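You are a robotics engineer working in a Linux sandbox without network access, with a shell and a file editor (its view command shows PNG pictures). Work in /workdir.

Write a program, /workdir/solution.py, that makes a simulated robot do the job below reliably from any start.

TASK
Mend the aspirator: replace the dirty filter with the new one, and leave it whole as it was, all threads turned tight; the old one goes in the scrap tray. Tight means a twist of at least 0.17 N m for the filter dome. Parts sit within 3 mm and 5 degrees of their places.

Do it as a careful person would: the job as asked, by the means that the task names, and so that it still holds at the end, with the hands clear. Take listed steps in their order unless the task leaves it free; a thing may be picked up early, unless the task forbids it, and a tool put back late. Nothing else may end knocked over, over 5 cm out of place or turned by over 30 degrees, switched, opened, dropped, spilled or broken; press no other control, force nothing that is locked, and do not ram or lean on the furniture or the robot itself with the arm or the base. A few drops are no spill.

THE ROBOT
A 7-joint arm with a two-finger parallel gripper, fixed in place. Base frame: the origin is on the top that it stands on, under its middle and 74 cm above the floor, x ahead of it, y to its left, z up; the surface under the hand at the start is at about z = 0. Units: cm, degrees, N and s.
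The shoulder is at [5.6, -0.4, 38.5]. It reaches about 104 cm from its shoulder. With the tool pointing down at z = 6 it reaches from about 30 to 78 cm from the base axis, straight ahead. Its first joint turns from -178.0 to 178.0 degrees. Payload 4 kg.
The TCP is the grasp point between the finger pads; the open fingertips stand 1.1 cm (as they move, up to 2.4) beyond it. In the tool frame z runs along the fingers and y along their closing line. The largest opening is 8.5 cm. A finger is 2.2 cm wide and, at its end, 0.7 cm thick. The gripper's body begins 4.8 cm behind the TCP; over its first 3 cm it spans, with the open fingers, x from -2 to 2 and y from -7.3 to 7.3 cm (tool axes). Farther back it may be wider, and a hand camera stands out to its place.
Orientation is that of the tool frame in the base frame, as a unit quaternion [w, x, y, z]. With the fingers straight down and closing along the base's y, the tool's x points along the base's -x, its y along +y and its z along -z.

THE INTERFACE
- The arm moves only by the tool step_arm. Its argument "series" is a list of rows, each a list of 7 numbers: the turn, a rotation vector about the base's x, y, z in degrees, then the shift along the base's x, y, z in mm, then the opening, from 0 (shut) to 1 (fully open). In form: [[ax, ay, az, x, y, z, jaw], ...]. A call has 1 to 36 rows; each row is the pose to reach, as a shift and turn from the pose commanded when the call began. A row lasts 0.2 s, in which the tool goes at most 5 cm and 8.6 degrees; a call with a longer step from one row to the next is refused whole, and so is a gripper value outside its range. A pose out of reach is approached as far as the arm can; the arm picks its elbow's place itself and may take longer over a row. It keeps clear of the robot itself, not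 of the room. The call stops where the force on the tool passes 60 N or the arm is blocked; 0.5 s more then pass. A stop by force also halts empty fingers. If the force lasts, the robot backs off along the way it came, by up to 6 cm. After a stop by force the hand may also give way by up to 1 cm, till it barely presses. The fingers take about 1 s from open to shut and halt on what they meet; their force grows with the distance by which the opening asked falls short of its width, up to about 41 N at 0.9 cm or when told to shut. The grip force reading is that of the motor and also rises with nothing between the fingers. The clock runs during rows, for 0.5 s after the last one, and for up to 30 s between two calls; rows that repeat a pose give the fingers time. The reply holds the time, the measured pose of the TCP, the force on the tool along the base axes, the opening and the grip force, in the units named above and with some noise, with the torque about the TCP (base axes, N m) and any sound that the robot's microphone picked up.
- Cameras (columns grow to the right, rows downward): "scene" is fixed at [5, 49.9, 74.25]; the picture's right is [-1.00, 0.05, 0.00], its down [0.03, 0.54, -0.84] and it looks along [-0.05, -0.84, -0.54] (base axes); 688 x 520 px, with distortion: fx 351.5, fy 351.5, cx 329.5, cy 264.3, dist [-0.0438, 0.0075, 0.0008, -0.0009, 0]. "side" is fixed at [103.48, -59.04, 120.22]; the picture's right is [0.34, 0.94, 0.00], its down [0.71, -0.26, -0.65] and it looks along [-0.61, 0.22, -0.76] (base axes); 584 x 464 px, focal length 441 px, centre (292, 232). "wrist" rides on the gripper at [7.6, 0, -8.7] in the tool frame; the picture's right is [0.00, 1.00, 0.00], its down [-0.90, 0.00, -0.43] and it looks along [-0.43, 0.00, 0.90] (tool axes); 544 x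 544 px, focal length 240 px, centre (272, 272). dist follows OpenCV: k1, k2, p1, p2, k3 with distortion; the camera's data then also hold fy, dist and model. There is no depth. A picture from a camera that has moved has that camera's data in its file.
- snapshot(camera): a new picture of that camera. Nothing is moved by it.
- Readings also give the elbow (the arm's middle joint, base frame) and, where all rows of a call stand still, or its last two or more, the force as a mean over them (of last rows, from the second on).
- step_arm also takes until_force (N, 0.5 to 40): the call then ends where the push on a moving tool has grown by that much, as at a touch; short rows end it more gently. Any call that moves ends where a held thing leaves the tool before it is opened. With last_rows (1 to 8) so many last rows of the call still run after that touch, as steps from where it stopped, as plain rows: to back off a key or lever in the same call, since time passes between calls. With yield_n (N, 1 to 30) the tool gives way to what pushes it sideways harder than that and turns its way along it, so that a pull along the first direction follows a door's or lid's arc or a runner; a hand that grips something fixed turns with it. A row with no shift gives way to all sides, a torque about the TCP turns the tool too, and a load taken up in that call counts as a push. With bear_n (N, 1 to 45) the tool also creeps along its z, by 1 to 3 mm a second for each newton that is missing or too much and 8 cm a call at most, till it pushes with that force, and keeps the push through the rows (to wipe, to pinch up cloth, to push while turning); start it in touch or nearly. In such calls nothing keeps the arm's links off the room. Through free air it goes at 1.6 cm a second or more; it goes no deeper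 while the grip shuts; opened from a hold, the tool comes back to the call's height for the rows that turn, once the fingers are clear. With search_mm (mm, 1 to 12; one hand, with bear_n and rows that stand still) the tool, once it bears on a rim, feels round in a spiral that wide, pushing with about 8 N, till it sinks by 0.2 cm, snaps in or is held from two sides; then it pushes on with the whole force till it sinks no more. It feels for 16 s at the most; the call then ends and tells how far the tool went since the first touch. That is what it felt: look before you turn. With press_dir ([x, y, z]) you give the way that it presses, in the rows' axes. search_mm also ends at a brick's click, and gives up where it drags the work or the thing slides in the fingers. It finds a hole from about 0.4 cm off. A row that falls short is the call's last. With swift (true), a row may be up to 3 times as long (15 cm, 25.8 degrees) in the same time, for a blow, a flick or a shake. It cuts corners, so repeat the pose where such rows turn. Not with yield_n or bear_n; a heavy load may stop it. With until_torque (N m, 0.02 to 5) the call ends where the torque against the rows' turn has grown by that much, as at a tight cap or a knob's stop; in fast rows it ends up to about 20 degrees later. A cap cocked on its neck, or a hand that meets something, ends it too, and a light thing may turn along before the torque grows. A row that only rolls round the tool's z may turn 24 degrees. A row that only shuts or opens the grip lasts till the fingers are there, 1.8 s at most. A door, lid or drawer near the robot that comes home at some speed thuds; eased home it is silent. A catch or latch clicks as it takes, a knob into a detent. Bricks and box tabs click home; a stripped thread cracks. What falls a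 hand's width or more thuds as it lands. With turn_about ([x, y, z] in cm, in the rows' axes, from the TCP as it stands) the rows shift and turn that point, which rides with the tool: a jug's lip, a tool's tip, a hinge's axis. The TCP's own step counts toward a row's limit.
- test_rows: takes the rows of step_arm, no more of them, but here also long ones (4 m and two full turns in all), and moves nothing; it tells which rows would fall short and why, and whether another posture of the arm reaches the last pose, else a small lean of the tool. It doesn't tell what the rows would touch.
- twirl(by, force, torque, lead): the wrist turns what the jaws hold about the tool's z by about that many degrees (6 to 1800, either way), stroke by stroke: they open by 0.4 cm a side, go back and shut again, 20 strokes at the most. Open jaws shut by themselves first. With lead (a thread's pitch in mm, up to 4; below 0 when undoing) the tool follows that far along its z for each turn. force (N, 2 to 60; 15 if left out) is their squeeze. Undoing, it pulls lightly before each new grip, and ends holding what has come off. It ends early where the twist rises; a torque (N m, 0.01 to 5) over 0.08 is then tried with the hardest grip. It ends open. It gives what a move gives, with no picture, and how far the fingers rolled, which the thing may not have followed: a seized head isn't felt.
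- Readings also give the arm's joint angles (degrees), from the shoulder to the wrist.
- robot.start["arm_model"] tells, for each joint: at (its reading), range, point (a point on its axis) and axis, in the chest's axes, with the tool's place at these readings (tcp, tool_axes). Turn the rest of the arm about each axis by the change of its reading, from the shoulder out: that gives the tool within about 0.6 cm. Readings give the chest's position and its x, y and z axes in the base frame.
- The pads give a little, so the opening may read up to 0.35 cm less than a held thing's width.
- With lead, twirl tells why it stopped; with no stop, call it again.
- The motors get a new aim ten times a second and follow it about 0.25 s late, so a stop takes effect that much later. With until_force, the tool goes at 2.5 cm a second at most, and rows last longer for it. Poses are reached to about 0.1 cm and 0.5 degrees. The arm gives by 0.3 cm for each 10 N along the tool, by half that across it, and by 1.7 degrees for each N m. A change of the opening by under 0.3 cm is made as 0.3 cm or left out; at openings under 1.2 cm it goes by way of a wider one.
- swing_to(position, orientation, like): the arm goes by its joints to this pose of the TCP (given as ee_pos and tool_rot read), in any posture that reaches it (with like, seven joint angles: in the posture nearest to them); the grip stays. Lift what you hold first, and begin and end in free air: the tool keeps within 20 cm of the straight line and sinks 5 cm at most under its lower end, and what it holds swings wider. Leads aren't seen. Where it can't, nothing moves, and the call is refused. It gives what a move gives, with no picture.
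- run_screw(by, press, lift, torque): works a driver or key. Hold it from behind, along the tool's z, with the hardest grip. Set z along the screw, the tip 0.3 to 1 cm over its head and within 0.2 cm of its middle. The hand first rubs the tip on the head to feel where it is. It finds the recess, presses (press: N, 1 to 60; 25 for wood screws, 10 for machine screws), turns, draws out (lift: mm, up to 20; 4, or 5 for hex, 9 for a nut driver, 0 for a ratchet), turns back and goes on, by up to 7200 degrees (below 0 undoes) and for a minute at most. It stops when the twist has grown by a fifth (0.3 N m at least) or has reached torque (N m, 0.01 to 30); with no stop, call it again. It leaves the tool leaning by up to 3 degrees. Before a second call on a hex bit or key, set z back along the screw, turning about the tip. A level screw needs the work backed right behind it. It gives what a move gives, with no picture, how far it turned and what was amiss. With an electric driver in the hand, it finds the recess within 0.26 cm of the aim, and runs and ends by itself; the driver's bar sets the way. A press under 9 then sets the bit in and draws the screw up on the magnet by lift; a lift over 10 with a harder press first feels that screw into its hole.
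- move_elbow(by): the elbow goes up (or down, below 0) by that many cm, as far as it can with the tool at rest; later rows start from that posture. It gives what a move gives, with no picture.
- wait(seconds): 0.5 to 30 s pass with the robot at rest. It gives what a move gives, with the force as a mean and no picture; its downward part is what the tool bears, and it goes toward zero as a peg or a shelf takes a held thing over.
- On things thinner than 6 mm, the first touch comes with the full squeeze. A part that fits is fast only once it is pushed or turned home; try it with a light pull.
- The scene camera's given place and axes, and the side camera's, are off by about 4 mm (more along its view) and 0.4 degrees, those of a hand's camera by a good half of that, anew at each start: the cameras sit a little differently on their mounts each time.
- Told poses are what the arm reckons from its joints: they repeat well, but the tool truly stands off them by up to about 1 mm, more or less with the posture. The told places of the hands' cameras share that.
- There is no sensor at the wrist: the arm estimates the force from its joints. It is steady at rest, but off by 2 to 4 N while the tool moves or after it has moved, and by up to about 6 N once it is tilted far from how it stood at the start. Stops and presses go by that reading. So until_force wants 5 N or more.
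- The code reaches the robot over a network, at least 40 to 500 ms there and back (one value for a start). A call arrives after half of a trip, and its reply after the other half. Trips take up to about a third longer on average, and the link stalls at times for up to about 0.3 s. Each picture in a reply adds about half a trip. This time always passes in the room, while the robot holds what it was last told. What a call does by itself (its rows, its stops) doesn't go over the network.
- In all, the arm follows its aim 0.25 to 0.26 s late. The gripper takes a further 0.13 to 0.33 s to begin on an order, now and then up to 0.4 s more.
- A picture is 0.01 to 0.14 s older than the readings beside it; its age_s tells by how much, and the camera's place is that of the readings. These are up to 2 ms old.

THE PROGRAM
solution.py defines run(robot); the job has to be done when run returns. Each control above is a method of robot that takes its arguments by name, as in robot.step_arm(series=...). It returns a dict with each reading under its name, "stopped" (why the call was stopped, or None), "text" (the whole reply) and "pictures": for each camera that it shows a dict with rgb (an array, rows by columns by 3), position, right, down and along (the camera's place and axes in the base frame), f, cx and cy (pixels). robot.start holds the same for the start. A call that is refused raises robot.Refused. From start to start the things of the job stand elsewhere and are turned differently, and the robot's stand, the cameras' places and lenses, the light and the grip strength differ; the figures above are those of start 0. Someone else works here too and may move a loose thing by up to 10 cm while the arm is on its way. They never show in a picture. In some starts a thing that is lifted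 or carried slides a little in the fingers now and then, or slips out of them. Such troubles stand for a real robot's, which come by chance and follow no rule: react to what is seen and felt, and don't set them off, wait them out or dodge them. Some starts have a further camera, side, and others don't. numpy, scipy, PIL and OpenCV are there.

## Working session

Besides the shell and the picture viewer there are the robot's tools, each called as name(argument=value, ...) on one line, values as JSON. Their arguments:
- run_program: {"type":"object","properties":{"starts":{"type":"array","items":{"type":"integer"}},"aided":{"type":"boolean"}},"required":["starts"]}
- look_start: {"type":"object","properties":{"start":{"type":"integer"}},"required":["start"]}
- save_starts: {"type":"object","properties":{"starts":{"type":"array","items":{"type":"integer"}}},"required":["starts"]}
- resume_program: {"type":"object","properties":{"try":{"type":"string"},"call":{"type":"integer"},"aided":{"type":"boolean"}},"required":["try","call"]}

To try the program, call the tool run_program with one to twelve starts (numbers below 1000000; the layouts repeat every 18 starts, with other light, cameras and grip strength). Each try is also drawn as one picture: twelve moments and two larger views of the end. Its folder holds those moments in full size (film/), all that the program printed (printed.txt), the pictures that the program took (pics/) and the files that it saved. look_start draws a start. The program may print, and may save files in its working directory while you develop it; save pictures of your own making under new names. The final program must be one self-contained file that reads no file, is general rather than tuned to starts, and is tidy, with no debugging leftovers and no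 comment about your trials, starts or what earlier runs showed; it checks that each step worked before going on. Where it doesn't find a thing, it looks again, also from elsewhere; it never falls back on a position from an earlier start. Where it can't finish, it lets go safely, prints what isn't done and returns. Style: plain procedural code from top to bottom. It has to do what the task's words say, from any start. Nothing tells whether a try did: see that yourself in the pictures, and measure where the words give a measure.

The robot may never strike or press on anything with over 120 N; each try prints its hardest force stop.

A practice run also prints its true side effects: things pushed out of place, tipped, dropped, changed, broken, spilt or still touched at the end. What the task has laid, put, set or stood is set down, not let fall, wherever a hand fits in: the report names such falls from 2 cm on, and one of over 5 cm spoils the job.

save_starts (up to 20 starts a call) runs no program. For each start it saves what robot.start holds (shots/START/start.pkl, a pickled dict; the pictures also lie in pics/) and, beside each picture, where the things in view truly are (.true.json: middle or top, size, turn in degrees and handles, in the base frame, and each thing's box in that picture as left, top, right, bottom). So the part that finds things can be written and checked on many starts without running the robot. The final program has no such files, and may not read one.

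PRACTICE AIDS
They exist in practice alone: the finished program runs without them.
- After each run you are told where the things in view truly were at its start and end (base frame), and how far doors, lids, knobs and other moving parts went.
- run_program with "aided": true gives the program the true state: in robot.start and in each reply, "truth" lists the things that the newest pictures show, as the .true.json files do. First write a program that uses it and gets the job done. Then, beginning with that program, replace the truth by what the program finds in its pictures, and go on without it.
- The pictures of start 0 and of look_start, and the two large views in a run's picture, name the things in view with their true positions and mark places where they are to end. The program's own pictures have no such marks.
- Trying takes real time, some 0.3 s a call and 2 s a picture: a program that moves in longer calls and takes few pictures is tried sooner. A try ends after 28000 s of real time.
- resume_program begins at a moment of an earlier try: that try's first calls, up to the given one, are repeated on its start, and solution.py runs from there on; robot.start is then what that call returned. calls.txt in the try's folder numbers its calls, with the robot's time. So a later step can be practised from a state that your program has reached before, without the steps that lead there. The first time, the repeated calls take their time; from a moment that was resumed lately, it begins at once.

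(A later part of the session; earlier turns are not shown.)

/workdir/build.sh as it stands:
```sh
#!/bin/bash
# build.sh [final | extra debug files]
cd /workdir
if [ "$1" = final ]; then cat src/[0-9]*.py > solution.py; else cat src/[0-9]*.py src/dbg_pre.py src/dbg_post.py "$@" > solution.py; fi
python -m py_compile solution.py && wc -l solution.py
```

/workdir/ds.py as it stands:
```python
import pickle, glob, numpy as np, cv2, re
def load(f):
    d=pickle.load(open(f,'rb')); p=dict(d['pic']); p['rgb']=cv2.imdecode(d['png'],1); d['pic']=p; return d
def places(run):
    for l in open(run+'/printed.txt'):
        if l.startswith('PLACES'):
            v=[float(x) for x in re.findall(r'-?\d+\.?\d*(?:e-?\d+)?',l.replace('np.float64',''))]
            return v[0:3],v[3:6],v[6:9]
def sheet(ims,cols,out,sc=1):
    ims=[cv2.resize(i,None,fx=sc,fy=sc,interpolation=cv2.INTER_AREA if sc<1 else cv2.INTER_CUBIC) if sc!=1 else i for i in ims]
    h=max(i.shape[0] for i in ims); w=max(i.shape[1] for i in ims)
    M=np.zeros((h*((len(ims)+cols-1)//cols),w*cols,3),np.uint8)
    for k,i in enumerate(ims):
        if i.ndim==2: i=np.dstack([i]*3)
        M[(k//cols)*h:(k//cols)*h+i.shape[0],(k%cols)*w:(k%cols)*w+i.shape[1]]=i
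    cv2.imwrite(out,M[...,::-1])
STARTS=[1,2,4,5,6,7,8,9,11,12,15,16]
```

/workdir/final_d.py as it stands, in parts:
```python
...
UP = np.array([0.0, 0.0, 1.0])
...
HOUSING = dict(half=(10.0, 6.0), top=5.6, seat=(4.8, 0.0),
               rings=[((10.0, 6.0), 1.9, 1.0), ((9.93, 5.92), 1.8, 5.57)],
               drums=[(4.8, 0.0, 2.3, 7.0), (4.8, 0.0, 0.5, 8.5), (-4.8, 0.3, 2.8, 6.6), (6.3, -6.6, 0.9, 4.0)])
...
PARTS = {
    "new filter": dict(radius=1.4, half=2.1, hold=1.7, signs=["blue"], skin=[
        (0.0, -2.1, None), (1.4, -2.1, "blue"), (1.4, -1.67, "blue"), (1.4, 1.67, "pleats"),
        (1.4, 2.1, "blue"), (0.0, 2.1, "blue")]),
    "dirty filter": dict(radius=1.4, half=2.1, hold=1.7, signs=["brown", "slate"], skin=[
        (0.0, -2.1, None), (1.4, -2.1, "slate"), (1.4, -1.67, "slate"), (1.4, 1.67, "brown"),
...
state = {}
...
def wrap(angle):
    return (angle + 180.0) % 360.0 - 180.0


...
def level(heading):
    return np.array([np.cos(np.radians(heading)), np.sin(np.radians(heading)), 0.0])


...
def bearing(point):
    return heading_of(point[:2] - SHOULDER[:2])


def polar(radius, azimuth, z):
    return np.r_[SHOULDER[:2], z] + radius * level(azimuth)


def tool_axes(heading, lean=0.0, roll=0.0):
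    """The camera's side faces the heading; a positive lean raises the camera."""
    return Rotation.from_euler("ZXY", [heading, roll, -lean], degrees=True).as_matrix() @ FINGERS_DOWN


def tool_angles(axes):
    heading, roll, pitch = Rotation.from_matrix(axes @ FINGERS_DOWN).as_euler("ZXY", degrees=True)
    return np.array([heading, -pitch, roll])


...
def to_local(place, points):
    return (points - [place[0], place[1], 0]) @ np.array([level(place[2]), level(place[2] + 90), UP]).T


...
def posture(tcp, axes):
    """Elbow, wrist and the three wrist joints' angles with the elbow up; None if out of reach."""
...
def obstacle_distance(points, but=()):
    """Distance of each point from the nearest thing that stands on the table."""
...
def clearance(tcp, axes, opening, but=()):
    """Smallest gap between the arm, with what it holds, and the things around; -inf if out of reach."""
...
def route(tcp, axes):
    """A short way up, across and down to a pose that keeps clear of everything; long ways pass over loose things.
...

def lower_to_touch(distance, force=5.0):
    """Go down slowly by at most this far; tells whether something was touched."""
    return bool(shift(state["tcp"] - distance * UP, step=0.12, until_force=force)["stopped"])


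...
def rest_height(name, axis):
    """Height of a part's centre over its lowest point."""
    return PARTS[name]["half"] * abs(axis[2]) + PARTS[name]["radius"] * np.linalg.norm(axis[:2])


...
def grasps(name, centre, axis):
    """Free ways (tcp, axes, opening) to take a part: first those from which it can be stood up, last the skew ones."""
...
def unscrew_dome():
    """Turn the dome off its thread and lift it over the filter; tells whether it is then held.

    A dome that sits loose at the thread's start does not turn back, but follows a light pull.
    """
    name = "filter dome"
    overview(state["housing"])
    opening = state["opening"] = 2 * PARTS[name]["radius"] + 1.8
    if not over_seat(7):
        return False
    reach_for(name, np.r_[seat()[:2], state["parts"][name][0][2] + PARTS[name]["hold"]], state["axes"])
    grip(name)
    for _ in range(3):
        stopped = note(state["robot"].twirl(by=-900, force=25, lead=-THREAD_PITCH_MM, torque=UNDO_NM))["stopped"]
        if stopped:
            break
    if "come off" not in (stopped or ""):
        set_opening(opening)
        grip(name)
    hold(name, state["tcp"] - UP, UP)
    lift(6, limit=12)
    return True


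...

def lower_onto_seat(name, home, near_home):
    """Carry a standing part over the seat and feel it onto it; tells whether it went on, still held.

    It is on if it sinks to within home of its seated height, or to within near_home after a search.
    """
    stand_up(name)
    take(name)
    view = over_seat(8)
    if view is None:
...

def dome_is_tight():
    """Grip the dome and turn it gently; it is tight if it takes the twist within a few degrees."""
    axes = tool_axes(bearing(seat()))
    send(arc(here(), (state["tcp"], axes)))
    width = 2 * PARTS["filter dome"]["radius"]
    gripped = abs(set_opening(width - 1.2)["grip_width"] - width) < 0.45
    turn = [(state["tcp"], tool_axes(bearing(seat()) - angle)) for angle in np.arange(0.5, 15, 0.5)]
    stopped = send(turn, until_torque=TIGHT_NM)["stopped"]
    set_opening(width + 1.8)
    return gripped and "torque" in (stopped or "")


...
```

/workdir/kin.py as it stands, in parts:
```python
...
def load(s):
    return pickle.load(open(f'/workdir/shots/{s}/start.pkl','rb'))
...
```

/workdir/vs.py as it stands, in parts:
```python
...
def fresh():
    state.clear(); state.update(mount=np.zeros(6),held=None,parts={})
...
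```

run_program(starts=[132,133,134,135,136,137,138,139,140,141,142,143], aided=false)

```text
start 132: the program ran to its end; ended at 370 s after 120 calls; force stops 0; side effects: none; picture: runs/037_start132/film.png
truly, at the start (base frame, cm): aspirator middle [6.4, -60.3, 4.2], turned -42.0 degrees; new filter middle [1.1, -36.6, 2.3], turned 21.0 degrees; filter dome middle [10.4, -63.1, 9.1], turned -42.0 degrees; dirty filter middle [10.4, -63.1, 9.1], turned -42.0 degrees; scrap tray top [30.1, -71.0, 0.4], turned -79.0 degrees; filter board middle [-0.4, -39.2, 0.5], turned -39.0 degrees
truly, at the end (base frame, cm): aspirator middle [6.6, -60.1, 4.2], turned -41.0 degrees; new filter middle [10.6, -62.8, 9.1], turned 87.0 degrees; filter dome middle [10.6, -62.8, 9.1], turned 141.0 degrees; dirty filter middle [30.1, -71.3, 2.5], turned -39.0 degrees; scrap tray top [30.1, -71.0, 0.4], turned -79.0 degrees; filter leaflet middle [34.2, -44.8, 13.3], turned -52.0 degrees; scrap tray middle [30.1, -71.0, 1.4], turned -79.0 degrees; filter board middle [-0.4, -39.2, 0.5], turned -39.0 degrees
The new filter is in, the dome is tight and the dirty filter is in the scrap tray.

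start 133: the program ran to its end; ended at 384 s after 119 calls; force stops 0; side effects: none; picture: runs/037_start133/film.png
truly, at the start (base frame, cm): aspirator middle [13.3, -57.0, 4.2], turned -39.0 degrees; new filter middle [9.1, -44.0, 1.4], turned -28.0 degrees; filter dome middle [17.4, -59.6, 9.1], turned -39.0 degrees; dirty filter middle [17.4, -59.6, 9.1], turned -39.0 degrees; scrap tray top [30.5, -71.8, 0.4], turned -62.0 degrees; filter leaflet middle [37.4, -50.4, 13.3], turned -40.0 degrees
truly, at the end (base frame, cm): aspirator middle [13.4, -56.9, 4.2], turned -39.0 degrees; new filter middle [17.5, -59.5, 9.1], turned -46.0 degrees; filter dome middle [17.5, -59.5, 9.1], turned 149.0 degrees; dirty filter middle [30.5, -72.0, 2.5], turned -37.0 degrees; scrap tray top [30.5, -71.8, 0.4], turned -62.0 degrees; filter leaflet middle [37.4, -50.4, 13.3], turned -40.0 degrees; scrap tray middle [30.5, -71.8, 1.4], turned -62.0 degrees; filter board middle [-0.4, -44.2, 0.5], turned -38.0 degrees
The new filter is in, the dome is tight and the dirty filter is in the scrap tray.

start 134: the program ran to its end; ended at 423 s after 135 calls; force stops 0; side effects: none; picture: runs/037_start134/film.png
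truly, at the start (base frame, cm): aspirator middle [61.5, -8.8, 4.2], turned 136.0 degrees; new filter middle [76.8, -36.0, 1.4], turned 149.0 degrees; filter dome middle [57.6, -5.9, 9.1], turned 136.0 degrees; dirty filter middle [57.6, -5.9, 9.1], turned 136.0 degrees; scrap tray top [41.8, 2.3, 0.4], turned 129.0 degrees; filter leaflet middle [30.2, -21.8, 13.3], turned 149.0 degrees; scrap tray middle [41.8, 2.3, 1.4], turned 129.0 degrees; filter board middle [68.7, -25.3, 0.5], turned 126.0 degrees
truly, at the end (base frame, cm): aspirator middle [61.3, -8.8, 4.2], turned 137.0 degrees; new filter middle [57.4, -6.0, 9.1], turned -175.0 degrees; filter dome middle [57.4, -6.0, 9.1], turned -25.0 degrees; dirty filter middle [41.8, 2.4, 2.5], turned 147.0 degrees; scrap tray top [41.8, 2.3, 0.4], turned 129.0 degrees; scrap tray middle [41.8, 2.3, 1.4], turned 129.0 degrees; filter board middle [68.7, -25.3, 0.5], turned 126.0 degrees; filter leaflet middle [30.2, -21.8, 13.3], turned 149.0 degrees
The new filter is in, the dome is tight and the dirty filter is in the scrap tray.

start 135: the program ran to its end; ended at 406 s after 122 calls; force stops 0; side effects: none; picture: runs/037_start135/film.png
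truly, at the start (base frame, cm): aspirator middle [50.6, -6.7, 4.2], turned 145.0 degrees; new filter middle [64.0, -23.0, 2.3], turned 116.0 degrees; filter dome middle [46.3, -4.4, 9.1], turned 145.0 degrees; dirty filter middle [46.3, -4.4, 9.1], turned 145.0 degrees; scrap tray top [34.1, 4.5, 0.4], turned 135.0 degrees; scrap tray middle [34.1, 4.5, 1.4], turned 135.0 degrees
truly, at the end (base frame, cm): aspirator middle [50.6, -6.6, 4.2], turned 145.0 degrees; new filter middle [46.3, -4.3, 9.1], turned 174.0 degrees; filter dome middle [46.3, -4.3, 9.1], turned -41.0 degrees; dirty filter middle [34.1, 4.7, 2.5], turned 160.0 degrees; scrap tray top [34.1, 4.5, 0.4], turned 135.0 degrees; scrap tray middle [34.1, 4.5, 1.4], turned 135.0 degrees; filter leaflet middle [27.1, -23.8, 13.3], turned 137.0 degrees; filter board middle [61.7, -23.0, 0.5], turned 124.0 degrees
The new filter is in, the dome is tight and the dirty filter is in the scrap tray.

start 136: the program ran to its end; ended at 393 s after 119 calls; force stops 0; side effects: none; picture: runs/037_start136/film.png
truly, at the start (base frame, cm): aspirator middle [32.9, 48.6, 4.2], turned 93.0 degrees; new filter middle [30.5, 25.3, 2.3], turned 44.0 degrees; filter dome middle [32.0, 53.4, 9.1], turned 93.0 degrees; dirty filter middle [32.0, 53.4, 9.1], turned 93.0 degrees; scrap tray top [28.3, 70.9, 0.4], turned 66.0 degrees; filter leaflet middle [7.2, 57.8, 13.3], turned 89.0 degrees
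truly, at the end (base frame, cm): aspirator middle [32.6, 48.5, 4.2], turned 94.0 degrees; new filter middle [31.7, 53.3, 9.1], turned -127.0 degrees; filter dome middle [31.7, 53.3, 9.1], turned 166.0 degrees; dirty filter middle [28.4, 71.4, 2.5], turned 103.0 degrees; scrap tray top [28.3, 70.9, 0.4], turned 66.0 degrees; filter leaflet middle [7.2, 57.8, 13.3], turned 89.0 degrees; scrap tray middle [28.3, 70.9, 1.4], turned 66.0 degrees; filter board middle [28.9, 30.1, 0.5], turned 66.0 degrees
The new filter is in, the dome is tight and the dirty filter is in the scrap tray.

start 137: the program ran to its end; ended at 352 s after 103 calls; force stops 0; side effects: none; picture: runs/037_start137/film.png
truly, at the start (base frame, cm): aspirator middle [56.6, 9.7, 4.2], turned 35.0 degrees; new filter middle [38.5, -3.2, 2.3], turned 155.0 degrees; filter dome middle [60.2, 13.0, 9.1], turned 35.0 degrees; dirty filter middle [60.2, 13.0, 9.1], turned 35.0 degrees; scrap tray top [73.9, 29.3, 0.4], turned 70.0 degrees; filter leaflet middle [44.0, 32.9, 13.3], turned 35.0 degrees; scrap tray middle [73.9, 29.3, 1.4], turned 70.0 degrees
truly, at the end (base frame, cm): aspirator middle [56.4, 9.8, 4.2], turned 33.0 degrees; new filter middle [60.1, 12.9, 9.1], turned -169.0 degrees; filter dome middle [60.1, 12.9, 9.1], turned -167.0 degrees; dirty filter middle [74.3, 29.3, 2.5], turned 47.0 degrees; scrap tray top [73.9, 29.3, 0.4], turned 70.0 degrees; filter leaflet middle [44.0, 32.9, 13.3], turned 35.0 degrees; scrap tray middle [73.9, 29.3, 1.4], turned 70.0 degrees; filter board middle [42.8, -1.8, 0.5], turned 44.0 degrees
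The new filter is in, the dome is tight and the dirty filter is in the scrap tray.

start 138: the program ran to its end; ended at 359 s after 108 calls; force stops 0; side effects: none; picture: runs/037_start138/film.png
truly, at the start (base frame, cm): aspirator middle [31.3, 49.0, 4.2], turned 82.0 degrees; new filter middle [33.5, 32.8, 2.3], turned -98.0 degrees; filter dome middle [31.4, 53.9, 9.1], turned 82.0 degrees; dirty filter middle [31.4, 53.9, 9.1], turned 82.0 degrees; scrap tray top [30.7, 68.9, 0.4], turned 88.0 degrees; filter board middle [30.2, 31.1, 0.5], turned 101.0 degrees; filter leaflet middle [6.7, 56.8, 13.3], turned 84.0 degrees; scrap tray middle [30.7, 68.9, 1.4], turned 88.0 degrees
truly, at the end (base frame, cm): aspirator middle [31.3, 49.0, 4.2], turned 81.0 degrees; new filter middle [31.5, 53.9, 9.1], turned -105.0 degrees; filter dome middle [31.5, 53.9, 9.1], turned -91.0 degrees; dirty filter middle [30.8, 69.1, 2.5], turned 88.0 degrees; scrap tray top [30.7, 68.9, 0.4], turned 88.0 degrees; filter leaflet middle [6.7, 56.8, 13.3], turned 84.0 degrees; scrap tray middle [30.7, 68.9, 1.4], turned 88.0 degrees; filter board middle [30.2, 31.1, 0.5], turned 101.0 degrees
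The new filter is in, the dome is tight and the dirty filter is in the scrap tray.

start 139: the program ran to its end; ended at 367 s after 118 calls; force stops 0; side effects: none; picture: runs/037_start139/film.png
truly, at the start (base frame, cm): aspirator middle [60.1, -9.8, 4.2], turned 134.0 degrees; new filter middle [74.9, -29.2, 2.3], turned 14.0 degrees; filter dome middle [56.4, -6.8, 9.1], turned 134.0 degrees; dirty filter middle [56.4, -6.8, 9.1], turned 134.0 degrees; scrap tray top [43.1, -0.7, 0.4], turned 135.0 degrees; scrap tray middle [43.1, -0.7, 1.4], turned 135.0 degrees; filter leaflet middle [46.8, -30.1, 13.3], turned 131.0 degrees
truly, at the end (base frame, cm): aspirator middle [60.1, -9.8, 4.2], turned 134.0 degrees; new filter middle [56.3, -6.8, 9.1], turned 175.0 degrees; filter dome middle [56.3, -6.8, 9.1], turned -40.0 degrees; dirty filter middle [43.3, -0.7, 2.5], turned 139.0 degrees; scrap tray top [43.1, -0.7, 0.4], turned 135.0 degrees; filter leaflet middle [46.8, -30.1, 13.3], turned 131.0 degrees; scrap tray middle [43.1, -0.7, 1.4], turned 135.0 degrees; filter board middle [70.6, -28.7, 0.5], turned 136.0 degrees
The new filter is in, the dome is tight and the dirty filter is in the scrap tray.

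start 140: the program ran to its end; ended at 404 s after 128 calls; force stops 0; side effects: none; picture: runs/037_start140/film.png
truly, at the start (base frame, cm): aspirator middle [35.7, 48.6, 4.2], turned 97.0 degrees; new filter middle [33.5, 30.5, 2.3], turned -135.0 degrees; filter dome middle [34.6, 53.3, 9.1], turned 97.0 degrees; dirty filter middle [34.6, 53.3, 9.1], turned 97.0 degrees; scrap tray top [32.4, 70.1, 0.4], turned 64.0 degrees; filter leaflet middle [8.7, 60.7, 13.3], turned 77.0 degrees
truly, at the end (base frame, cm): aspirator middle [35.5, 48.5, 4.2], turned 97.0 degrees; new filter middle [34.3, 53.2, 9.1], turned -107.0 degrees; filter dome middle [34.3, 53.2, 9.1], turned 118.0 degrees; dirty filter middle [32.6, 70.1, 2.5], turned 104.0 degrees; scrap tray top [32.4, 70.1, 0.4], turned 64.0 degrees; filter leaflet middle [8.7, 60.7, 13.3], turned 77.0 degrees; scrap tray middle [32.4, 70.1, 1.4], turned 64.0 degrees; filter board middle [32.2, 26.1, 0.5], turned 107.0 degrees
The new filter is in, the dome is tight and the dirty filter is in the scrap tray.

start 141: the program ran to its end; ended at 347 s after 117 calls; force stops 0; side effects: none; picture: runs/037_start141/film.png
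truly, at the start (base frame, cm): aspirator middle [23.8, 44.9, 4.2], turned 67.0 degrees; new filter middle [-2.6, 46.3, 1.4], turned 108.0 degrees; filter dome middle [25.2, 49.5, 9.1], turned 67.0 degrees; dirty filter middle [25.2, 49.5, 9.1], turned 67.0 degrees; scrap tray top [34.3, 66.2, 0.4], turned 37.0 degrees; filter board middle [3.5, 31.5, 0.5], turned 32.0 degrees; filter leaflet middle [12.9, 72.1, 13.3], turned 49.0 degrees
truly, at the end (base frame, cm): aspirator middle [23.9, 44.8, 4.2], turned 66.0 degrees; new filter middle [25.2, 49.4, 9.1], turned 118.0 degrees; filter dome middle [25.2, 49.4, 9.1], turned -110.0 degrees; dirty filter middle [34.3, 66.0, 2.5], turned 64.0 degrees; scrap tray top [34.3, 66.2, 0.4], turned 37.0 degrees; filter leaflet middle [12.9, 72.1, 13.3], turned 49.0 degrees; scrap tray middle [34.3, 66.2, 1.4], turned 37.0 degrees; filter board middle [3.5, 31.5, 0.5], turned 32.0 degrees
The new filter is in, the dome is tight and the dirty filter is in the scrap tray.

start 142: the program ran to its end; ended at 357 s after 104 calls; force stops 0; side effects: none; picture: runs/037_start142/film.png
truly, at the start (base frame, cm): aspirator middle [55.5, -16.3, 4.2], turned 127.0 degrees; new filter middle [66.8, -35.7, 2.3], turned -81.0 degrees; filter dome middle [52.1, -12.9, 9.1], turned 127.0 degrees; dirty filter middle [52.1, -12.9, 9.1], turned 127.0 degrees; scrap tray top [35.5, -2.6, 0.4], turned 122.0 degrees; filter leaflet middle [29.3, -35.0, 13.3], turned 124.0 degrees; filter board middle [63.4, -33.3, 0.5], turned 133.0 degrees
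truly, at the end (base frame, cm): aspirator middle [55.3, -16.3, 4.2], turned 128.0 degrees; new filter middle [51.9, -12.9, 9.1], turned 165.0 degrees; filter dome middle [51.9, -12.9, 9.1], turned -53.0 degrees; dirty filter middle [35.6, -2.5, 2.5], turned 138.0 degrees; scrap tray top [35.5, -2.6, 0.4], turned 122.0 degrees; scrap tray middle [35.5, -2.6, 1.4], turned 122.0 degrees; filter leaflet middle [29.3, -35.0, 13.3], turned 124.0 degrees; filter board middle [63.4, -33.3, 0.5], turned 133.0 degrees
The new filter is in, the dome is tight and the dirty filter is in the scrap tray.

start 143: the program ran to its end; ended at 231 s after 83 calls; force stops 0; side effects: none; picture: runs/037_start143/film.png
truly, at the start (base frame, cm): aspirator middle [32.3, 46.3, 4.2], turned 76.0 degrees; new filter middle [31.3, 28.2, 2.3], turned -154.0 degrees; filter dome middle [32.9, 51.1, 9.1], turned 76.0 degrees; dirty filter middle [32.9, 51.1, 9.1], turned 76.0 degrees; scrap tray top [31.0, 68.1, 0.4], turned 60.0 degrees; filter board middle [28.3, 27.8, 0.5], turned 103.0 degrees
truly, at the end (base frame, cm): aspirator middle [32.3, 46.2, 4.2], turned 76.0 degrees; new filter middle [47.5, 36.3, 2.1], turned -128.0 degrees; filter dome middle [48.8, 51.4, 3.3], turned -116.0 degrees; dirty filter middle [31.0, 68.2, 2.5], turned 83.0 degrees; scrap tray top [31.0, 68.1, 0.4], turned 60.0 degrees; scrap tray middle [31.0, 68.1, 1.4], turned 60.0 degrees; filter leaflet middle [8.1, 48.6, 13.3], turned 80.0 degrees; filter board middle [28.3, 27.8, 0.5], turned 103.0 degrees
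Stopped, as there is no free way for the arm. Not done: pressing the new filter on; screwing the dome tight; taking the hand clear.
```

View /workdir/runs/037_start143/film.png

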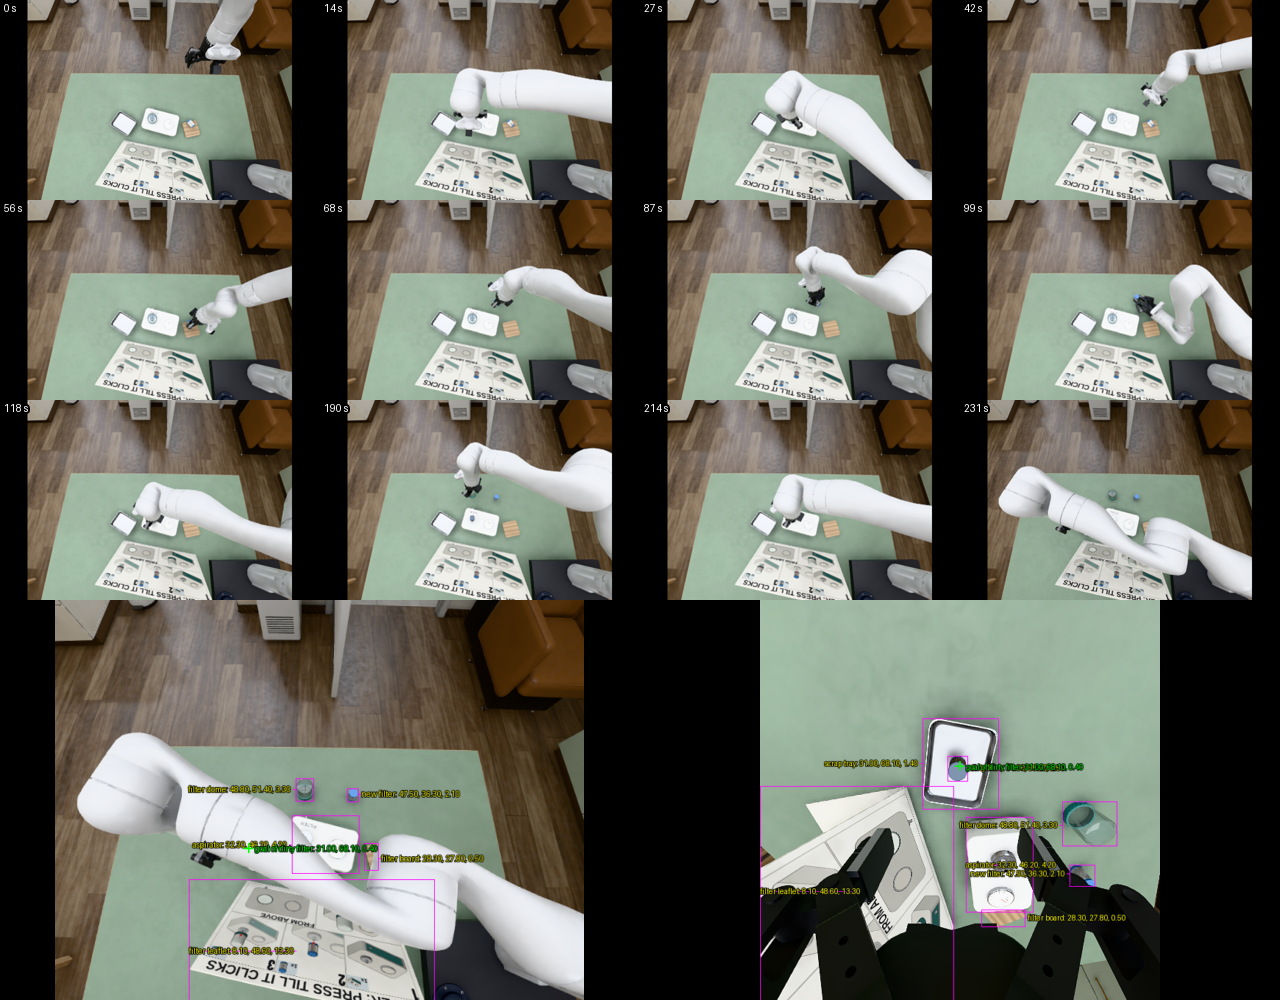

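```bash
cd /workdir; grep -n "INJECTED\|log(\|truth" solution.py; ls runs/037_start143 runs/037_start143/pics; tail -32 runs/037_start143/calls.txt | tr '\n' ';'
```

```text
399:    light = np.log(cv2.GaussianBlur(view["rgb"].astype(np.float32), (0, 0), 0.6) + 8.0)
runs/037_start143:
calls.txt
film
film.png
pics
printed.txt
solution.py

runs/037_start143/pics:
000_scene.json
000_scene.png
000_side.json
000_side.png
000_wrist.json
000_wrist.png
004_wrist.json
004_wrist.png
006_wrist.json
006_wrist.png
008_wrist.json
008_wrist.png
011_wrist.json
011_wrist.png
013_wrist.json
013_wrist.png
017_wrist.json
017_wrist.png
021_wrist.json
021_wrist.png
024_wrist.json
024_wrist.png
026_wrist.json
026_wrist.png
030_wrist.json
030_wrist.png
034_wrist.json
034_wrist.png
049_wrist.json
049_wrist.png
068_wrist.json
068_wrist.png
070_wrist.json
070_wrist.png
072_wrist.json
072_wrist.png
087_wrist.json
087_wrist.png
089_wrist.json
089_wrist.png
091_wrist.json
091_wrist.png
097_wrist.json
097_wrist.png
103_wrist.json
103_wrist.png
52 105.2 s snapshot;53 108.3 s step_arm;54 108.3 s snapshot;55 110.3 s step_arm;56 110.4 s snapshot;57 117.6 s step_arm;58 119.4 s step_arm;59 178.2 s twirl;60 183.6 s step_arm;61 190.4 s step_arm;62 192.3 s step_arm;63 196.1 s step_arm;64 197.4 s step_arm;65 198.4 s step_arm;66 201.2 s step_arm;67 201.2 s snapshot;68 204.2 s step_arm;69 204.3 s snapshot;70 206.7 s step_arm;71 206.7 s snapshot;72 209.8 s step_arm;73 211.5 s step_arm;74 214.5 s step_arm;75 216.6 s step_arm;76 216.6 s snapshot;77 221.1 s step_arm;78 225.1 s step_arm;79 226.6 s step_arm;80 227.6 s step_arm;81 227.6 s snapshot;82 229.6 s step_arm;83 231.3 s step_arm;
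```

```bash
cd /workdir; cat runs/037_start143/pics/103_wrist.json | head -c 900; echo; cat runs/037_start143/pics/097_wrist.json | head -c 400; echo; sed -n 1,12p t34.py | cut -c1-200; cat vs.py | head -30
```

```text
{"position": [33.67, 75.33, 19.69], "right": [0.9372, -0.3488, -0.0006], "down": [-0.3134, -0.8429, 0.4373], "along": [-0.153, -0.4096, -0.8993], "f": 239.7, "cx": 272.0, "cy": 272.0, "age_s": 0.026}
{"position": [33.6, 75.26, 21.65], "right": [0.9373, -0.3485, 0.0005], "down": [-0.3136, -0.843, 0.4371], "along": [-0.1519, -0.4098, -0.8994], "f": 239.7, "cx": 272.0, "cy": 272.0, "age_s": 0.04}
from vs import *
import ik,pickle,sys
moves=pickle.load(open('moves.pkl','rb'))
def top(q):
    for _ in range(200):
        s=ik.swivel(q)
        if abs(s)<8: break
        p,M,P,A=ik.fk(q); J=np.vstack([np.cross(A,p-P).T/100,A.T]); n=np.linalg.svd(J)[2][-1]*0.04
        c=min((q+n,q-n),key=lambda t:abs(ik.swivel(t)))
        if abs(ik.swivel(c))>abs(s)-0.02: break
        q=ik.follow(c,[(p,M)],sub=1)[-1]
    return q
# offline harness: the program's functions on saved pictures
import numpy as np, glob
from ds import *
exec(''.join(open(f).read() for f in sorted(glob.glob('src/[0-9]*.py'))))
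_a=np.radians(25.5); CAM=np.array([[0,1,0],[-np.cos(_a),0,-np.sin(_a)],[-np.sin(_a),0,np.cos(_a)]])
def mkview(f,opening=None):
    d=load(f)
    v={k:np.asarray(val) for k,val in d['pic'].items()}
    st=d.get('state')
    if st: R,tcp=st['axes'],st['tcp']
    else:
        R=Rotation.from_matrix(np.array([v['right'],v['down'],v['along']]).T@CAM).as_matrix(); tcp=v['position']-R@[7.64,-0.06,-8.56]
    if opening is None: opening=d['grip'] or (max(st['opening'],2*PARTS[st['held']]['radius'] if st['held'] else 0) if st else 8.5)
    v=read_colours(dict(v,tcp=tcp,axes=R,opening=opening))
    v['truth']={}
    for t in d['truth'] or []:
        if 'centre' in t: v['truth'][t['name']]=t
    v['d']=d
    return v
def fresh():
    state.clear(); state.update(mount=np.zeros(6),held=None,parts={})
def poly(im,px,col=(255,0,0),closed=True,sc=1):
    cv2.polylines(im,[np.int32(((px+0.5)*sc-0.5)*16)],closed,col,1,cv2.LINE_AA,4)
def drawpart(v,name,c,a,r=60,sc=2,ev=None):
    base=v['rgb'] if ev is None else np.uint8(np.dstack([127+127*v[e] for e in ev]))
    im=cv2.resize(base,None,fx=sc,fy=sc,interpolation=cv2.INTER_CUBIC)
    ring=np.array([level(t)[:2] for t in range(0,360,10)])@across(a)
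    for rr,z,_ in PARTS[name]['skin']:
        if rr>0: poly(im,project(v,c+z*a+rr*ring),sc=sc)
    u,w=(np.clip(project(v,c),-50,600)*sc).astype(int); im=cv2.copyMakeBorder(im,600,600,600,600,0); R=int(r*sc)
```

```bash
cd /workdir; ./build.sh
```

```text
1355 solution.py
```

resume_program(try="037_start143", call=1, aided=true)

```text
start 143: the program ran to its end; ended at 360 s after 117 calls; force stops 0; side effects: none; picture: runs/038_start143/film.png
truly, at the start (base frame, cm): aspirator middle [32.3, 46.3, 4.2], turned 76.0 degrees; new filter middle [31.3, 28.2, 2.3], turned -154.0 degrees; filter dome middle [32.9, 51.1, 9.1], turned 76.0 degrees; dirty filter middle [32.9, 51.1, 9.1], turned 76.0 degrees; scrap tray top [31.0, 68.1, 0.4], turned 60.0 degrees; filter board middle [28.3, 27.8, 0.5], turned 103.0 degrees
truly, at the end (base frame, cm): aspirator middle [32.3, 46.2, 4.2], turned 76.0 degrees; new filter middle [32.8, 51.0, 9.1], turned -107.0 degrees; filter dome middle [32.8, 51.0, 9.1], turned -102.0 degrees; dirty filter middle [31.0, 68.2, 2.5], turned 83.0 degrees; scrap tray top [31.0, 68.1, 0.4], turned 60.0 degrees; filter leaflet middle [8.1, 48.6, 13.3], turned 80.0 degrees; scrap tray middle [31.0, 68.1, 1.4], turned 60.0 degrees; filter board middle [28.3, 27.8, 0.5], turned 103.0 degrees
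The new filter is in, the dome is tight and the dirty filter is in the scrap tray.
```

```bash
cd /workdir; cat > t36.py <<'E'
from vs import *
import json
fresh()
d=json.load(open('runs/037_start143/pics/103_wrist.json'))
R=Rotation.from_matrix(np.array([d['right'],d['down'],d['along']]).T@CAM).as_matrix(); tcp=np.array(d['position'])-R@[7.64,-0.06,-8.56]
print(tcp,tool_angles(R),bearing(tcp))
state.update(tcp=tcp,axes=R,opening=4.7,reply={'grip_width':4.7,'joint angles':[0]*7})
state['housing']=np.array([32.3,46.2,76+7.]); state['tray']=np.array([31,68.1,60.]); state['leaflet']=np.array([8.1,48.6,80.])
state['parts']={'new filter':(np.array([47.5,36.3,2.1]),UP),'filter dome':(np.array([48.8,51.4,3.3]),UP),'dirty filter':(np.array([31,68.2,2.5]),UP)}
for lift in (0,3,6,10,14,19,25,32): print(lift,round(clearance(tcp+lift*UP,R,4.7),2),posture(tcp+lift*UP,R) and np.round(posture(tcp+lift*UP,R)[2]))
g=next(grasps('new filter',*state['parts']['new filter'])); print(g[0],tool_angles(g[1]))
print(len(route(g[0]-6*g[1][:,2],g[1])))
E
python t36.py
```

```text
[31.03436486 68.09048434 11.18766853] [ 6.95869110e+01 -4.30928027e-01  3.42371640e-02] 69.81338266666829
0 -inf None
3 -inf None
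6 -inf None
10 -inf None
14 -inf None
19 -inf None
25 -inf None
32 -inf None
[47.5 36.3  3.8] [41.1761494 -0.         0.       ]Traceback (most recent call last):
  File "/workdir/t36.py", line 12, in <module>
    print(len(route(g[0]-6*g[1][:,2],g[1])))
              ~~~~~^^^^^^^^^^^^^^^^^^^^^^^
  File "<string>", line 302, in route
vs.Stuck: there is no free way for the arm
```

```bash
cd /workdir; grep -l "route(" t*.py *.py 2>/dev/null | sort -u | tr '\n' ' '; echo; grep -n "posture(\|clearance(\|wrist_at_ease(" src/[0-9]*.py | cut -c1-140; cat ds.py | head -30; ls shots | tr '\n' ' '
```

```text
final_a.py final_b.py final_c.py final_d.py solution.py t36.py 
src/10_motion.py:60:def posture(tcp, axes):
src/10_motion.py:126:def clearance(tcp, axes, opening, but=()):
src/10_motion.py:128:    arm = posture(tcp, axes)
src/10_motion.py:143:def wrist_at_ease(tcp, axes):
src/10_motion.py:145:    arm = posture(tcp, axes)
src/10_motion.py:228:              if clearance(end + lift * UP, turn, opening) > -1] for end, turn in (here(), (tcp, axes))]
src/10_motion.py:234:        margin = clearance(*up, opening) + 1.0
src/10_motion.py:237:                margin = min(margin, clearance(*pose, opening))
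src/10_motion.py:251:        if state["reply"]["elbow"][2] < posture(tcp, axes)[0][2] - 1.5:
src/30_find.py:30:        if (-0.36 < x / z < 0.1 and abs(y / z) < 0.65 and tcp[2] > target[2] + 7 and wrist_at_ease(tcp, axes)
src/30_find.py:31:                and clearance(tcp, axes, FULL_OPENING) > 2.5):
src/40_handle.py:49:                wrist_at_ease(tcp + step, axes) and clearance(tcp + step, axes, opening, (name, "table")) > 0.13 * play
src/40_handle.py:141:        if all(wrist_at_ease(tcp + z * UP, axes) and clearance(tcp + z * UP, axes, opening, ("table",)) > 0.6
import pickle, glob, numpy as np, cv2, re
def load(f):
    d=pickle.load(open(f,'rb')); p=dict(d['pic']); p['rgb']=cv2.imdecode(d['png'],1); d['pic']=p; return d
def places(run):
    for l in open(run+'/printed.txt'):
        if l.startswith('PLACES'):
            v=[float(x) for x in re.findall(r'-?\d+\.?\d*(?:e-?\d+)?',l.replace('np.float64',''))]
            return v[0:3],v[3:6],v[6:9]
def sheet(ims,cols,out,sc=1):
    ims=[cv2.resize(i,None,fx=sc,fy=sc,interpolation=cv2.INTER_AREA if sc<1 else cv2.INTER_CUBIC) if sc!=1 else i for i in ims]
    h=max(i.shape[0] for i in ims); w=max(i.shape[1] for i in ims)
    M=np.zeros((h*((len(ims)+cols-1)//cols),w*cols,3),np.uint8)
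    for k,i in enumerate(ims):
        if i.ndim==2: i=np.dstack([i]*3)
        M[(k//cols)*h:(k//cols)*h+i.shape[0],(k%cols)*w:(k%cols)*w+i.shape[1]]=i
    cv2.imwrite(out,M[...,::-1])
STARTS=[1,2,4,5,6,7,8,9,11,12,15,16]
0 1 10 11 12 13 14 15 16 17 2 3 4 5 5000 5001 5002 5003 5004 5005 5006 5007 5008 5009 5010 5011 5012 5013 5014 5015 5016 5017 5018 5019 5020 5021 5022 5023 5024 5025 5026 5027 5028 5029 5030 5031 5032 5033 5034 5035 5036 5037 5038 5039 6 7 8 9 
```

```bash
cd /workdir; cat > lay.py <<'E'
import glob,pickle,numpy as np,re
L={}
for run in sorted(glob.glob('runs/0[23]*_start*')):
    n=int(run.split('start')[1])%18
    fs=sorted(glob.glob(run+'/snap_*.pkl'))
    if n in L or len(fs)<14: continue
    for f in fs[5:]:
        st=pickle.load(open(f,'rb')).get('state')
        if st and all(k in st for k in('housing','tray','leaflet')) and 'new filter' in st['parts']:
            L[n]={k:st[k] for k in('housing','tray','leaflet')}; L[n]['new']=st['parts']['new filter']; break
pickle.dump(L,open('layouts.pkl','wb'))
for n in sorted(L): 
    l=L[n]; r=lambda p:round(float(np.hypot(p[0]-6,p[1])))
    print(n,np.round(l['housing']),r(l['housing']),np.round(l['tray']),r(l['tray']),np.round(l['leaflet']),np.round(l['new'][0]),r(l['new'][0]),np.round(l['new'][1],1))
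E
python lay.py
```

```text
1 [ 60. -12. 143.] 56 [ 42.   0. 133.] 36 [ 39. -26. 148.] [ 71. -25.   2.] 69 [-1.  -0.1 -0. ]
2 [36. 49. 92.] 57 [33. 73. 82.] 78 [11. 50. 87.] [31. 23.  2.] 34 [ 0.4 -0.8 -0.3]
4 [ 61. -13. 152.] 57 [ 44.  -0. 125.] 38 [ 40. -27. 145.] [ 74. -28.   2.] 74 [0.7 0.8 0. ]
5 [ 54. -20. 121.] 52 [ 36.  -6. 144.] 30 [ 40. -36. 135.] [ 66. -39.   2.] 72 [-0.5 -0.9 -0. ]
6 [  7. -60. 318.] 60 [ 31. -71. 101.] 75 [ 35. -45. 310.] [  1. -37.   2.] 37 [ 0.9  0.4 -0. ]
7 [ 14. -57. 321.] 57 [ 30. -72. 118.] 76 [ 37. -51. 321.] [  9. -44.   1.] 44 [-0.5 -0.9 -0.1]
8 [ 61.  -9. 136.] 56 [ 42.   3. 127.] 36 [ 30. -22. 150.] [ 77. -36.   1.] 79 [ 0.5  0.9 -0.1]
9 [ 50.  -7. 145.] 45 [ 34.   4. 134.] 29 [ 27. -24. 137.] [ 64. -23.   2.] 62 [-0.3  1.  -0. ]
10 [32. 49. 93.] 55 [28. 72. 67.] 75 [ 7. 58. 89.] [31. 25.  2.] 35 [-1.   0.2 -0. ]
11 [56. 10. 35.] 51 [73. 30. 70.] 73 [44. 33. 36.] [38. -3.  2.] 33 [ 0.9 -0.3 -0. ]
12 [31. 49. 82.] 55 [31. 69. 88.] 73 [ 7. 57. 85.] [34. 33.  2.] 43 [-0.9  0.4 -0.1]
13 [ 60. -10. 133.] 55 [ 43.  -1. 137.] 37 [ 47. -30. 132.] [ 75. -29.   2.] 75 [ 1.   0.2 -0.1]
14 [35. 49. 96.] 57 [32. 70. 65.] 75 [ 9. 61. 79.] [33. 31.  2.] 41 [-0.9 -0.4 -0. ]
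15 [23. 45. 67.] 48 [34. 66. 37.] 72 [13. 72. 50.] [-3. 46.  1.] 47 [1.  0.3 0. ]
16 [ 55. -17. 127.] 52 [ 35.  -2. 120.] 29 [ 29. -35. 124.] [ 67. -36.   2.] 70 [-1.   0.2  0.1]
17 [32. 46. 76.] 53 [31. 68. 59.] 72 [ 8. 49. 82.] [31. 28.  2.] 38 [-0.8 -0.6 -0. ]
```

```bash
cd /workdir; cat > fz.py <<'E'
# kinematic fuzz of the planner: true places given, noisy arrival, parts slip at random
import sys,glob,pickle,io,traceback,collections
src=sys.argv[1]
exec(open(src).read() if src!='src' else ''.join(open(f).read() for f in sorted(glob.glob('src/[0-9]*.py'))))
L=pickle.load(open('layouts.pkl','rb'))
W={}
class Bot:
    class Refused(Exception): pass
    def __init__(s,tcp,axes): s.tcp,s.axes,s.w=tcp,axes,8.5; s.start=s.rep(); s.n=0
    def rep(s,**k):
        p=s.tcp+rng.normal(0,.06,3); A=Rotation.from_rotvec(rng.normal(0,.3,3),degrees=True).as_matrix()@s.axes; s.tcp,s.axes=p,A
        x,y,z,w=Rotation.from_matrix(A).as_quat()
        return dict(dict(ee_pos=p,tool_rot=[w,x,y,z],grip_width=s.w,force=[0,0,0],text='',stopped=None,elbow=[0,0,200]),**{'joint angles':[0]*6+[wrap(tool_angles(A)[0]-bearing(p))]},**k)
    def step_arm(s,series,**o):
        r=np.array(series[-1]); who=[f.name for f in traceback.extract_stack(limit=5)]
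        if 'lower_to_touch' in who: r[3:6]=[0,0,-15 if 'lower_onto_seat' not in who else -22]
        s.tcp=s.tcp+r[3:6]/10; s.axes=Rotation.from_rotvec(r[:3],degrees=True).as_matrix()@s.axes
        s.w=r[6]*8.5+(1.2 if state['held'] or 'grip' in who or 'dome_is_tight' in who else 0)
        if state['held'] and 'travel' in who and rng.random()<W['p'] and W['slips']<2:
            W['slips']+=1; name=state['held']; s.w-=1.2; W[name]=scatter(name,s.tcp)
        return s.rep(stopped='torque force' if 'lower_to_touch' in who or 'until_torque' in o else None,text='snap' if 'bear_n' in o else '')
    def twirl(s,by,**k): return s.rep(stopped='come off' if by<0 else 'twist')
    def move_elbow(s,by): return s.rep()
def on_table(p):
    q=to_local(W['housing'],p); return (abs(q[...,0])<55)&(q[...,1]>-38)
def scatter(name,near):
    while 1:
        ax=level(rng.uniform(0,360)) if rng.random()<.7 else UP*rng.choice([-1,1]) if name!='dirty filter' else UP
        c=np.r_[near[:2]+rng.normal(0,9,2),rest_height(name,ax)]
        if on_table(c) and 30<np.hypot(c[0]-6,c[1])<80 and obstacle_distance(c[None],('table',name))[0]>PARTS[name]['radius']+3: return c,ax
def look(): return dict(tcp=state['tcp'])
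def nz(p): return p+rng.normal(0,.15,3)
def spot_housing(v): return nz(W['housing']),1
def spot_tray(v): return nz(W['tray']),1
def spot_leaflet(v): return W['leaflet'],1
def fit_outline(v,shape,place,calibrate=False): return nz(W['housing' if shape is HOUSING else 'tray']),1
def likely_spots(v,name): return [W[name][0]]
def guess_part(v,name,s): return [(*W[name],1)]
def best_fit(v,name,fits): return fits[0]
def bore_darkness(*a): return 0
def fit_part(v,name,c,a,*k): return c+rng.normal(0,.25 if sys._getframe(1).f_code.co_name=='hover' else .03,3)*[1,1,0],a,1
def sample(im,p): return on_table(p)*1.
def project(v,p): return p
_ov=overview
def overview(p):
    v=_ov(p); v['table']=None; return v
_lg=let_go
def let_go():
    n=state['held']; _lg(); W[n]=state['parts'][n]
res=collections.Counter()
for seed in range(int(sys.argv[2]),int(sys.argv[3])):
    rng=np.random.default_rng(seed); k=list(L)[seed%len(L)]; l=L[k]
    d=np.r_[rng.normal(0,1.5,2),0]
    W.clear(); W.update(housing=l['housing']+d+[0,0,rng.normal(0,4)],tray=l['tray']+d+np.r_[rng.normal(0,1,2),rng.normal(0,20)],leaflet=l['leaflet']+d,p=float(sys.argv[4]),slips=0)
    W['new filter']=(l['new'][0]+d+np.r_[rng.normal(0,1.5,2),0],level(rng.uniform(0,360)))
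    bot=Bot(polar(50,rng.uniform(-55,55),34),tool_axes(180))
    out=io.StringIO(); tb=[]
    _gu=give_up
    def give_up(): tb.append([f.name for f in traceback.extract_tb(sys.exc_info()[2])][2:]); W['at']=(np.round(state['tcp']),np.round(tool_angles(state['axes'])),state['held'],{n:(np.round(W[n][0]).tolist(),np.round(W[n][1],1).tolist()) for n in PARTS if n in W})
    try:
        with contextlib.redirect_stdout(out): run(bot)
    except Exception: print(seed,traceback.format_exc()[-600:]); res['crash']+=1; continue
    t=out.getvalue().split('.')[0]; res[t[:50]]+=1
    if tb: print(seed,'layout',k,'slips',W['slips'],t[12:],'>'.join(tb[0]),W['at'][:3],flush=True)
print(res)
E
time (timeout 500 python fz.py final_d.py 0 16 0)
```

```text
0 layout 1 slips 0 there is no free way for the arm ready_new_filter>stand_up>find>inspect>look_at>travel>route (array([ 77., -15.,  10.]), array([-50.,  -1.,  -0.]), None)
1 layout 11 slips 0 the new filter is nowhere to be seen ready_new_filter>stand_up>find (array([ 30., -11.,  10.]), array([103.,   0.,  -0.]), None)
4 layout 5 slips 0 the new filter is nowhere to be seen ready_new_filter>stand_up>find (array([ 52., -37.,  10.]), array([42., -1.,  0.]), None)
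5 layout 6 slips 0 the new filter is nowhere to be seen ready_new_filter>stand_up>find (array([  6., -30.,  10.]), array([-70.,  -0.,   0.]), None)
6 layout 13 slips 0 the new filter is nowhere to be seen ready_new_filter>stand_up>find (array([ 65., -21.,  10.]), array([-64.,   0.,   0.]), None)
10 layout 9 slips 0 the new filter is nowhere to be seen ready_new_filter>stand_up>find (array([ 52., -26.,  10.]), array([68.,  1.,  0.]), None)
11 layout 14 slips 0 the new filter is nowhere to be seen ready_new_filter>stand_up>find (array([39., 24., 10.]), array([49., -0.,  0.]), None)
13 layout 10 slips 0 the new filter is nowhere to be seen ready_new_filter>stand_up>find (array([41.,  9., 10.]), array([65., -0., -0.]), None)
Counter({'The new filter is in, the dome is tight and the di': 8, 'Stopped, as the new filter is nowhere to be seen': 7, 'Stopped, as there is no free way for the arm': 1})
real	0m12.590s
user	0m10.943s
sys	0m0.144s
```

```bash
cd /workdir; python - <<'E'
import pickle,numpy as np,glob,re
L=pickle.load(open('layouts.pkl','rb'))
for n in sorted(L):
    c,a=L[n]['new']; print(n,round(c[2],2),np.round(a,2),round(c[2]-(2.1*abs(a[2])+1.4*np.hypot(a[0],a[1])),2))
E
grep -n "0\.9" src/21_parts.py; diff <(grep -A6 "^def supported" final_a.py) <(grep -A6 "^def supported" final_d.py); grep -h "inspect (new" runs/03[3-8]*/log.txt | head -30
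```

```text
1 2.33 [-0.99 -0.11 -0.04] 0.85
2 1.8 [ 0.45 -0.84 -0.3 ] -0.16
4 2.28 [0.65 0.76 0.01] 0.86
5 2.31 [-0.48 -0.88 -0.05] 0.81
6 2.31 [ 0.91  0.43 -0.01] 0.89
7 1.43 [-0.47 -0.88 -0.06] -0.08
8 1.4 [ 0.51  0.86 -0.05] -0.11
9 2.33 [-0.27  0.96 -0.02] 0.89
10 2.33 [-0.97  0.24 -0.02] 0.9
11 2.33 [ 0.95 -0.32 -0.02] 0.89
12 2.28 [-0.91  0.4  -0.07] 0.73
13 2.32 [ 0.98  0.17 -0.06] 0.79
14 2.31 [-0.92 -0.39 -0.04] 0.83
15 1.3 [0.95 0.3  0.04] -0.18
16 2.19 [-0.98  0.19  0.06] 0.66
17 2.22 [-0.76 -0.65 -0.05] 0.72
76:    return -0.7 < centre[2] - rest_height(name, axis) < max(floors) + 0.9
83:    table = cv2.findNonZero(cv2.erode(np.uint8(view["table"] > 0.9), np.ones((9, 9))))
145:    shade = [np.median(sample(view["bright"], project(view, end + radius * circle(axis)))) for radius in (0.25, 0.95)]
0a1,7
> def supported(name, centre, axis):
>     """Whether a part in this pose rests on the table, the housing or the tray."""
>     floors = [0.0] + [top for thing, shape, top in (("housing", HOUSING, SEATED_Z), ("tray", TRAY, TRAY["top"]))
>                       if box_distance(centre[None], state[thing], shape["half"], np.inf)[0] < 0.5]
>     return -0.7 < centre[2] - rest_height(name, axis) < max(floors) + 0.9
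> 
> 
  # inspect (new filter) -> ([70.55, -24.67, 2.28], [-0.99, -0.11, -0.03]) 
  # inspect (new filter) -> ([33.63, 32.79, 2.3], [-0.92, 0.4, -0.03]) 
  # inspect (new filter) -> ([31.2, 53.98, 9.17], [-0.03, -0.05, 1.0]) 
  # inspect (new filter) -> ([31.16, 53.8, 9.14], [0.02, 0.03, 1.0]) 
  # inspect (new filter) -> ([33.43, 30.6, 2.34], [-0.92, -0.39, -0.04]) 
  # inspect (new filter) -> ([33.97, 53.11, 9.15], [-0.02, 0.03, 1.0]) 
  # inspect (new filter) -> ([33.94, 53.18, 9.01], [0.03, 0.02, 1.0]) 
  # inspect (new filter) -> ([74.37, -27.71, 2.29], [0.65, 0.76, 0.0]) 
  # inspect (new filter) -> ([56.72, -10.88, 9.1], [0.04, -0.0, 1.0]) 
  # inspect (new filter) -> ([56.76, -10.86, 9.17], [0.04, -0.0, 1.0]) 
  # inspect (new filter) -> ([1.19, -36.63, 2.26], [0.91, 0.42, 0.03]) 
  # inspect (new filter) -> ([63.95, -23.06, 2.31], [-0.26, 0.96, -0.02]) 
  # inspect (new filter) -> ([46.24, -4.63, 9.16], [-0.07, -0.01, 1.0]) 
  # inspect (new filter) -> ([46.24, -4.63, 9.17], [-0.07, -0.01, 1.0]) 
  # inspect (new filter) -> ([74.89, -29.34, 2.3], [0.98, 0.17, -0.06]) 
  # inspect (new filter) -> ([74.85, -29.79, 2.26], [0.99, 0.14, -0.05]) 
  # inspect (new filter) -> ([73.4, -1.91, 1.39], [0.5, -0.86, -0.01]) 
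  # inspect (new filter) -> ([-2.62, 46.23, 1.37], [0.95, 0.3, -0.01]) 
  # inspect (new filter) -> ([-3.41, 48.32, 1.38], [0.95, 0.31, -0.02]) 
  # inspect (new filter) -> ([32.95, 32.96, 1.38], [0.65, 0.76, -0.04]) 
  # inspect (new filter) -> ([66.79, -35.63, 2.18], [-0.98, 0.19, 0.07]) 
  # inspect (new filter) -> ([66.07, -49.2, 1.2], [-1.0, 0.05, 0.06]) 
  # inspect (new filter) -> ([57.34, -42.57, 2.04], [0.0, -0.0, 1.0]) 
  # inspect (new filter) -> ([30.87, 23.19, 1.76], [0.44, -0.85, -0.3]) 
  # inspect (new filter) -> ([66.47, -38.7, 2.32], [-0.48, -0.88, -0.05]) 
  # inspect (new filter) -> ([68.68, -36.53, 2.32], [-0.57, -0.82, -0.03]) 
  # inspect (new filter) -> ([9.09, -43.93, 1.45], [-0.47, -0.88, -0.01]) 
  # inspect (new filter) -> ([9.24, -44.05, 1.47], [-0.59, -0.81, 0.01]) 
  # inspect (new filter) -> ([-6.06, -67.86, 2.15], [-0.0, 0.01, 1.0]) 
  # inspect (new filter) -> ([9.23, -44.04, 1.45], [-0.59, -0.81, 0.01]) 
```

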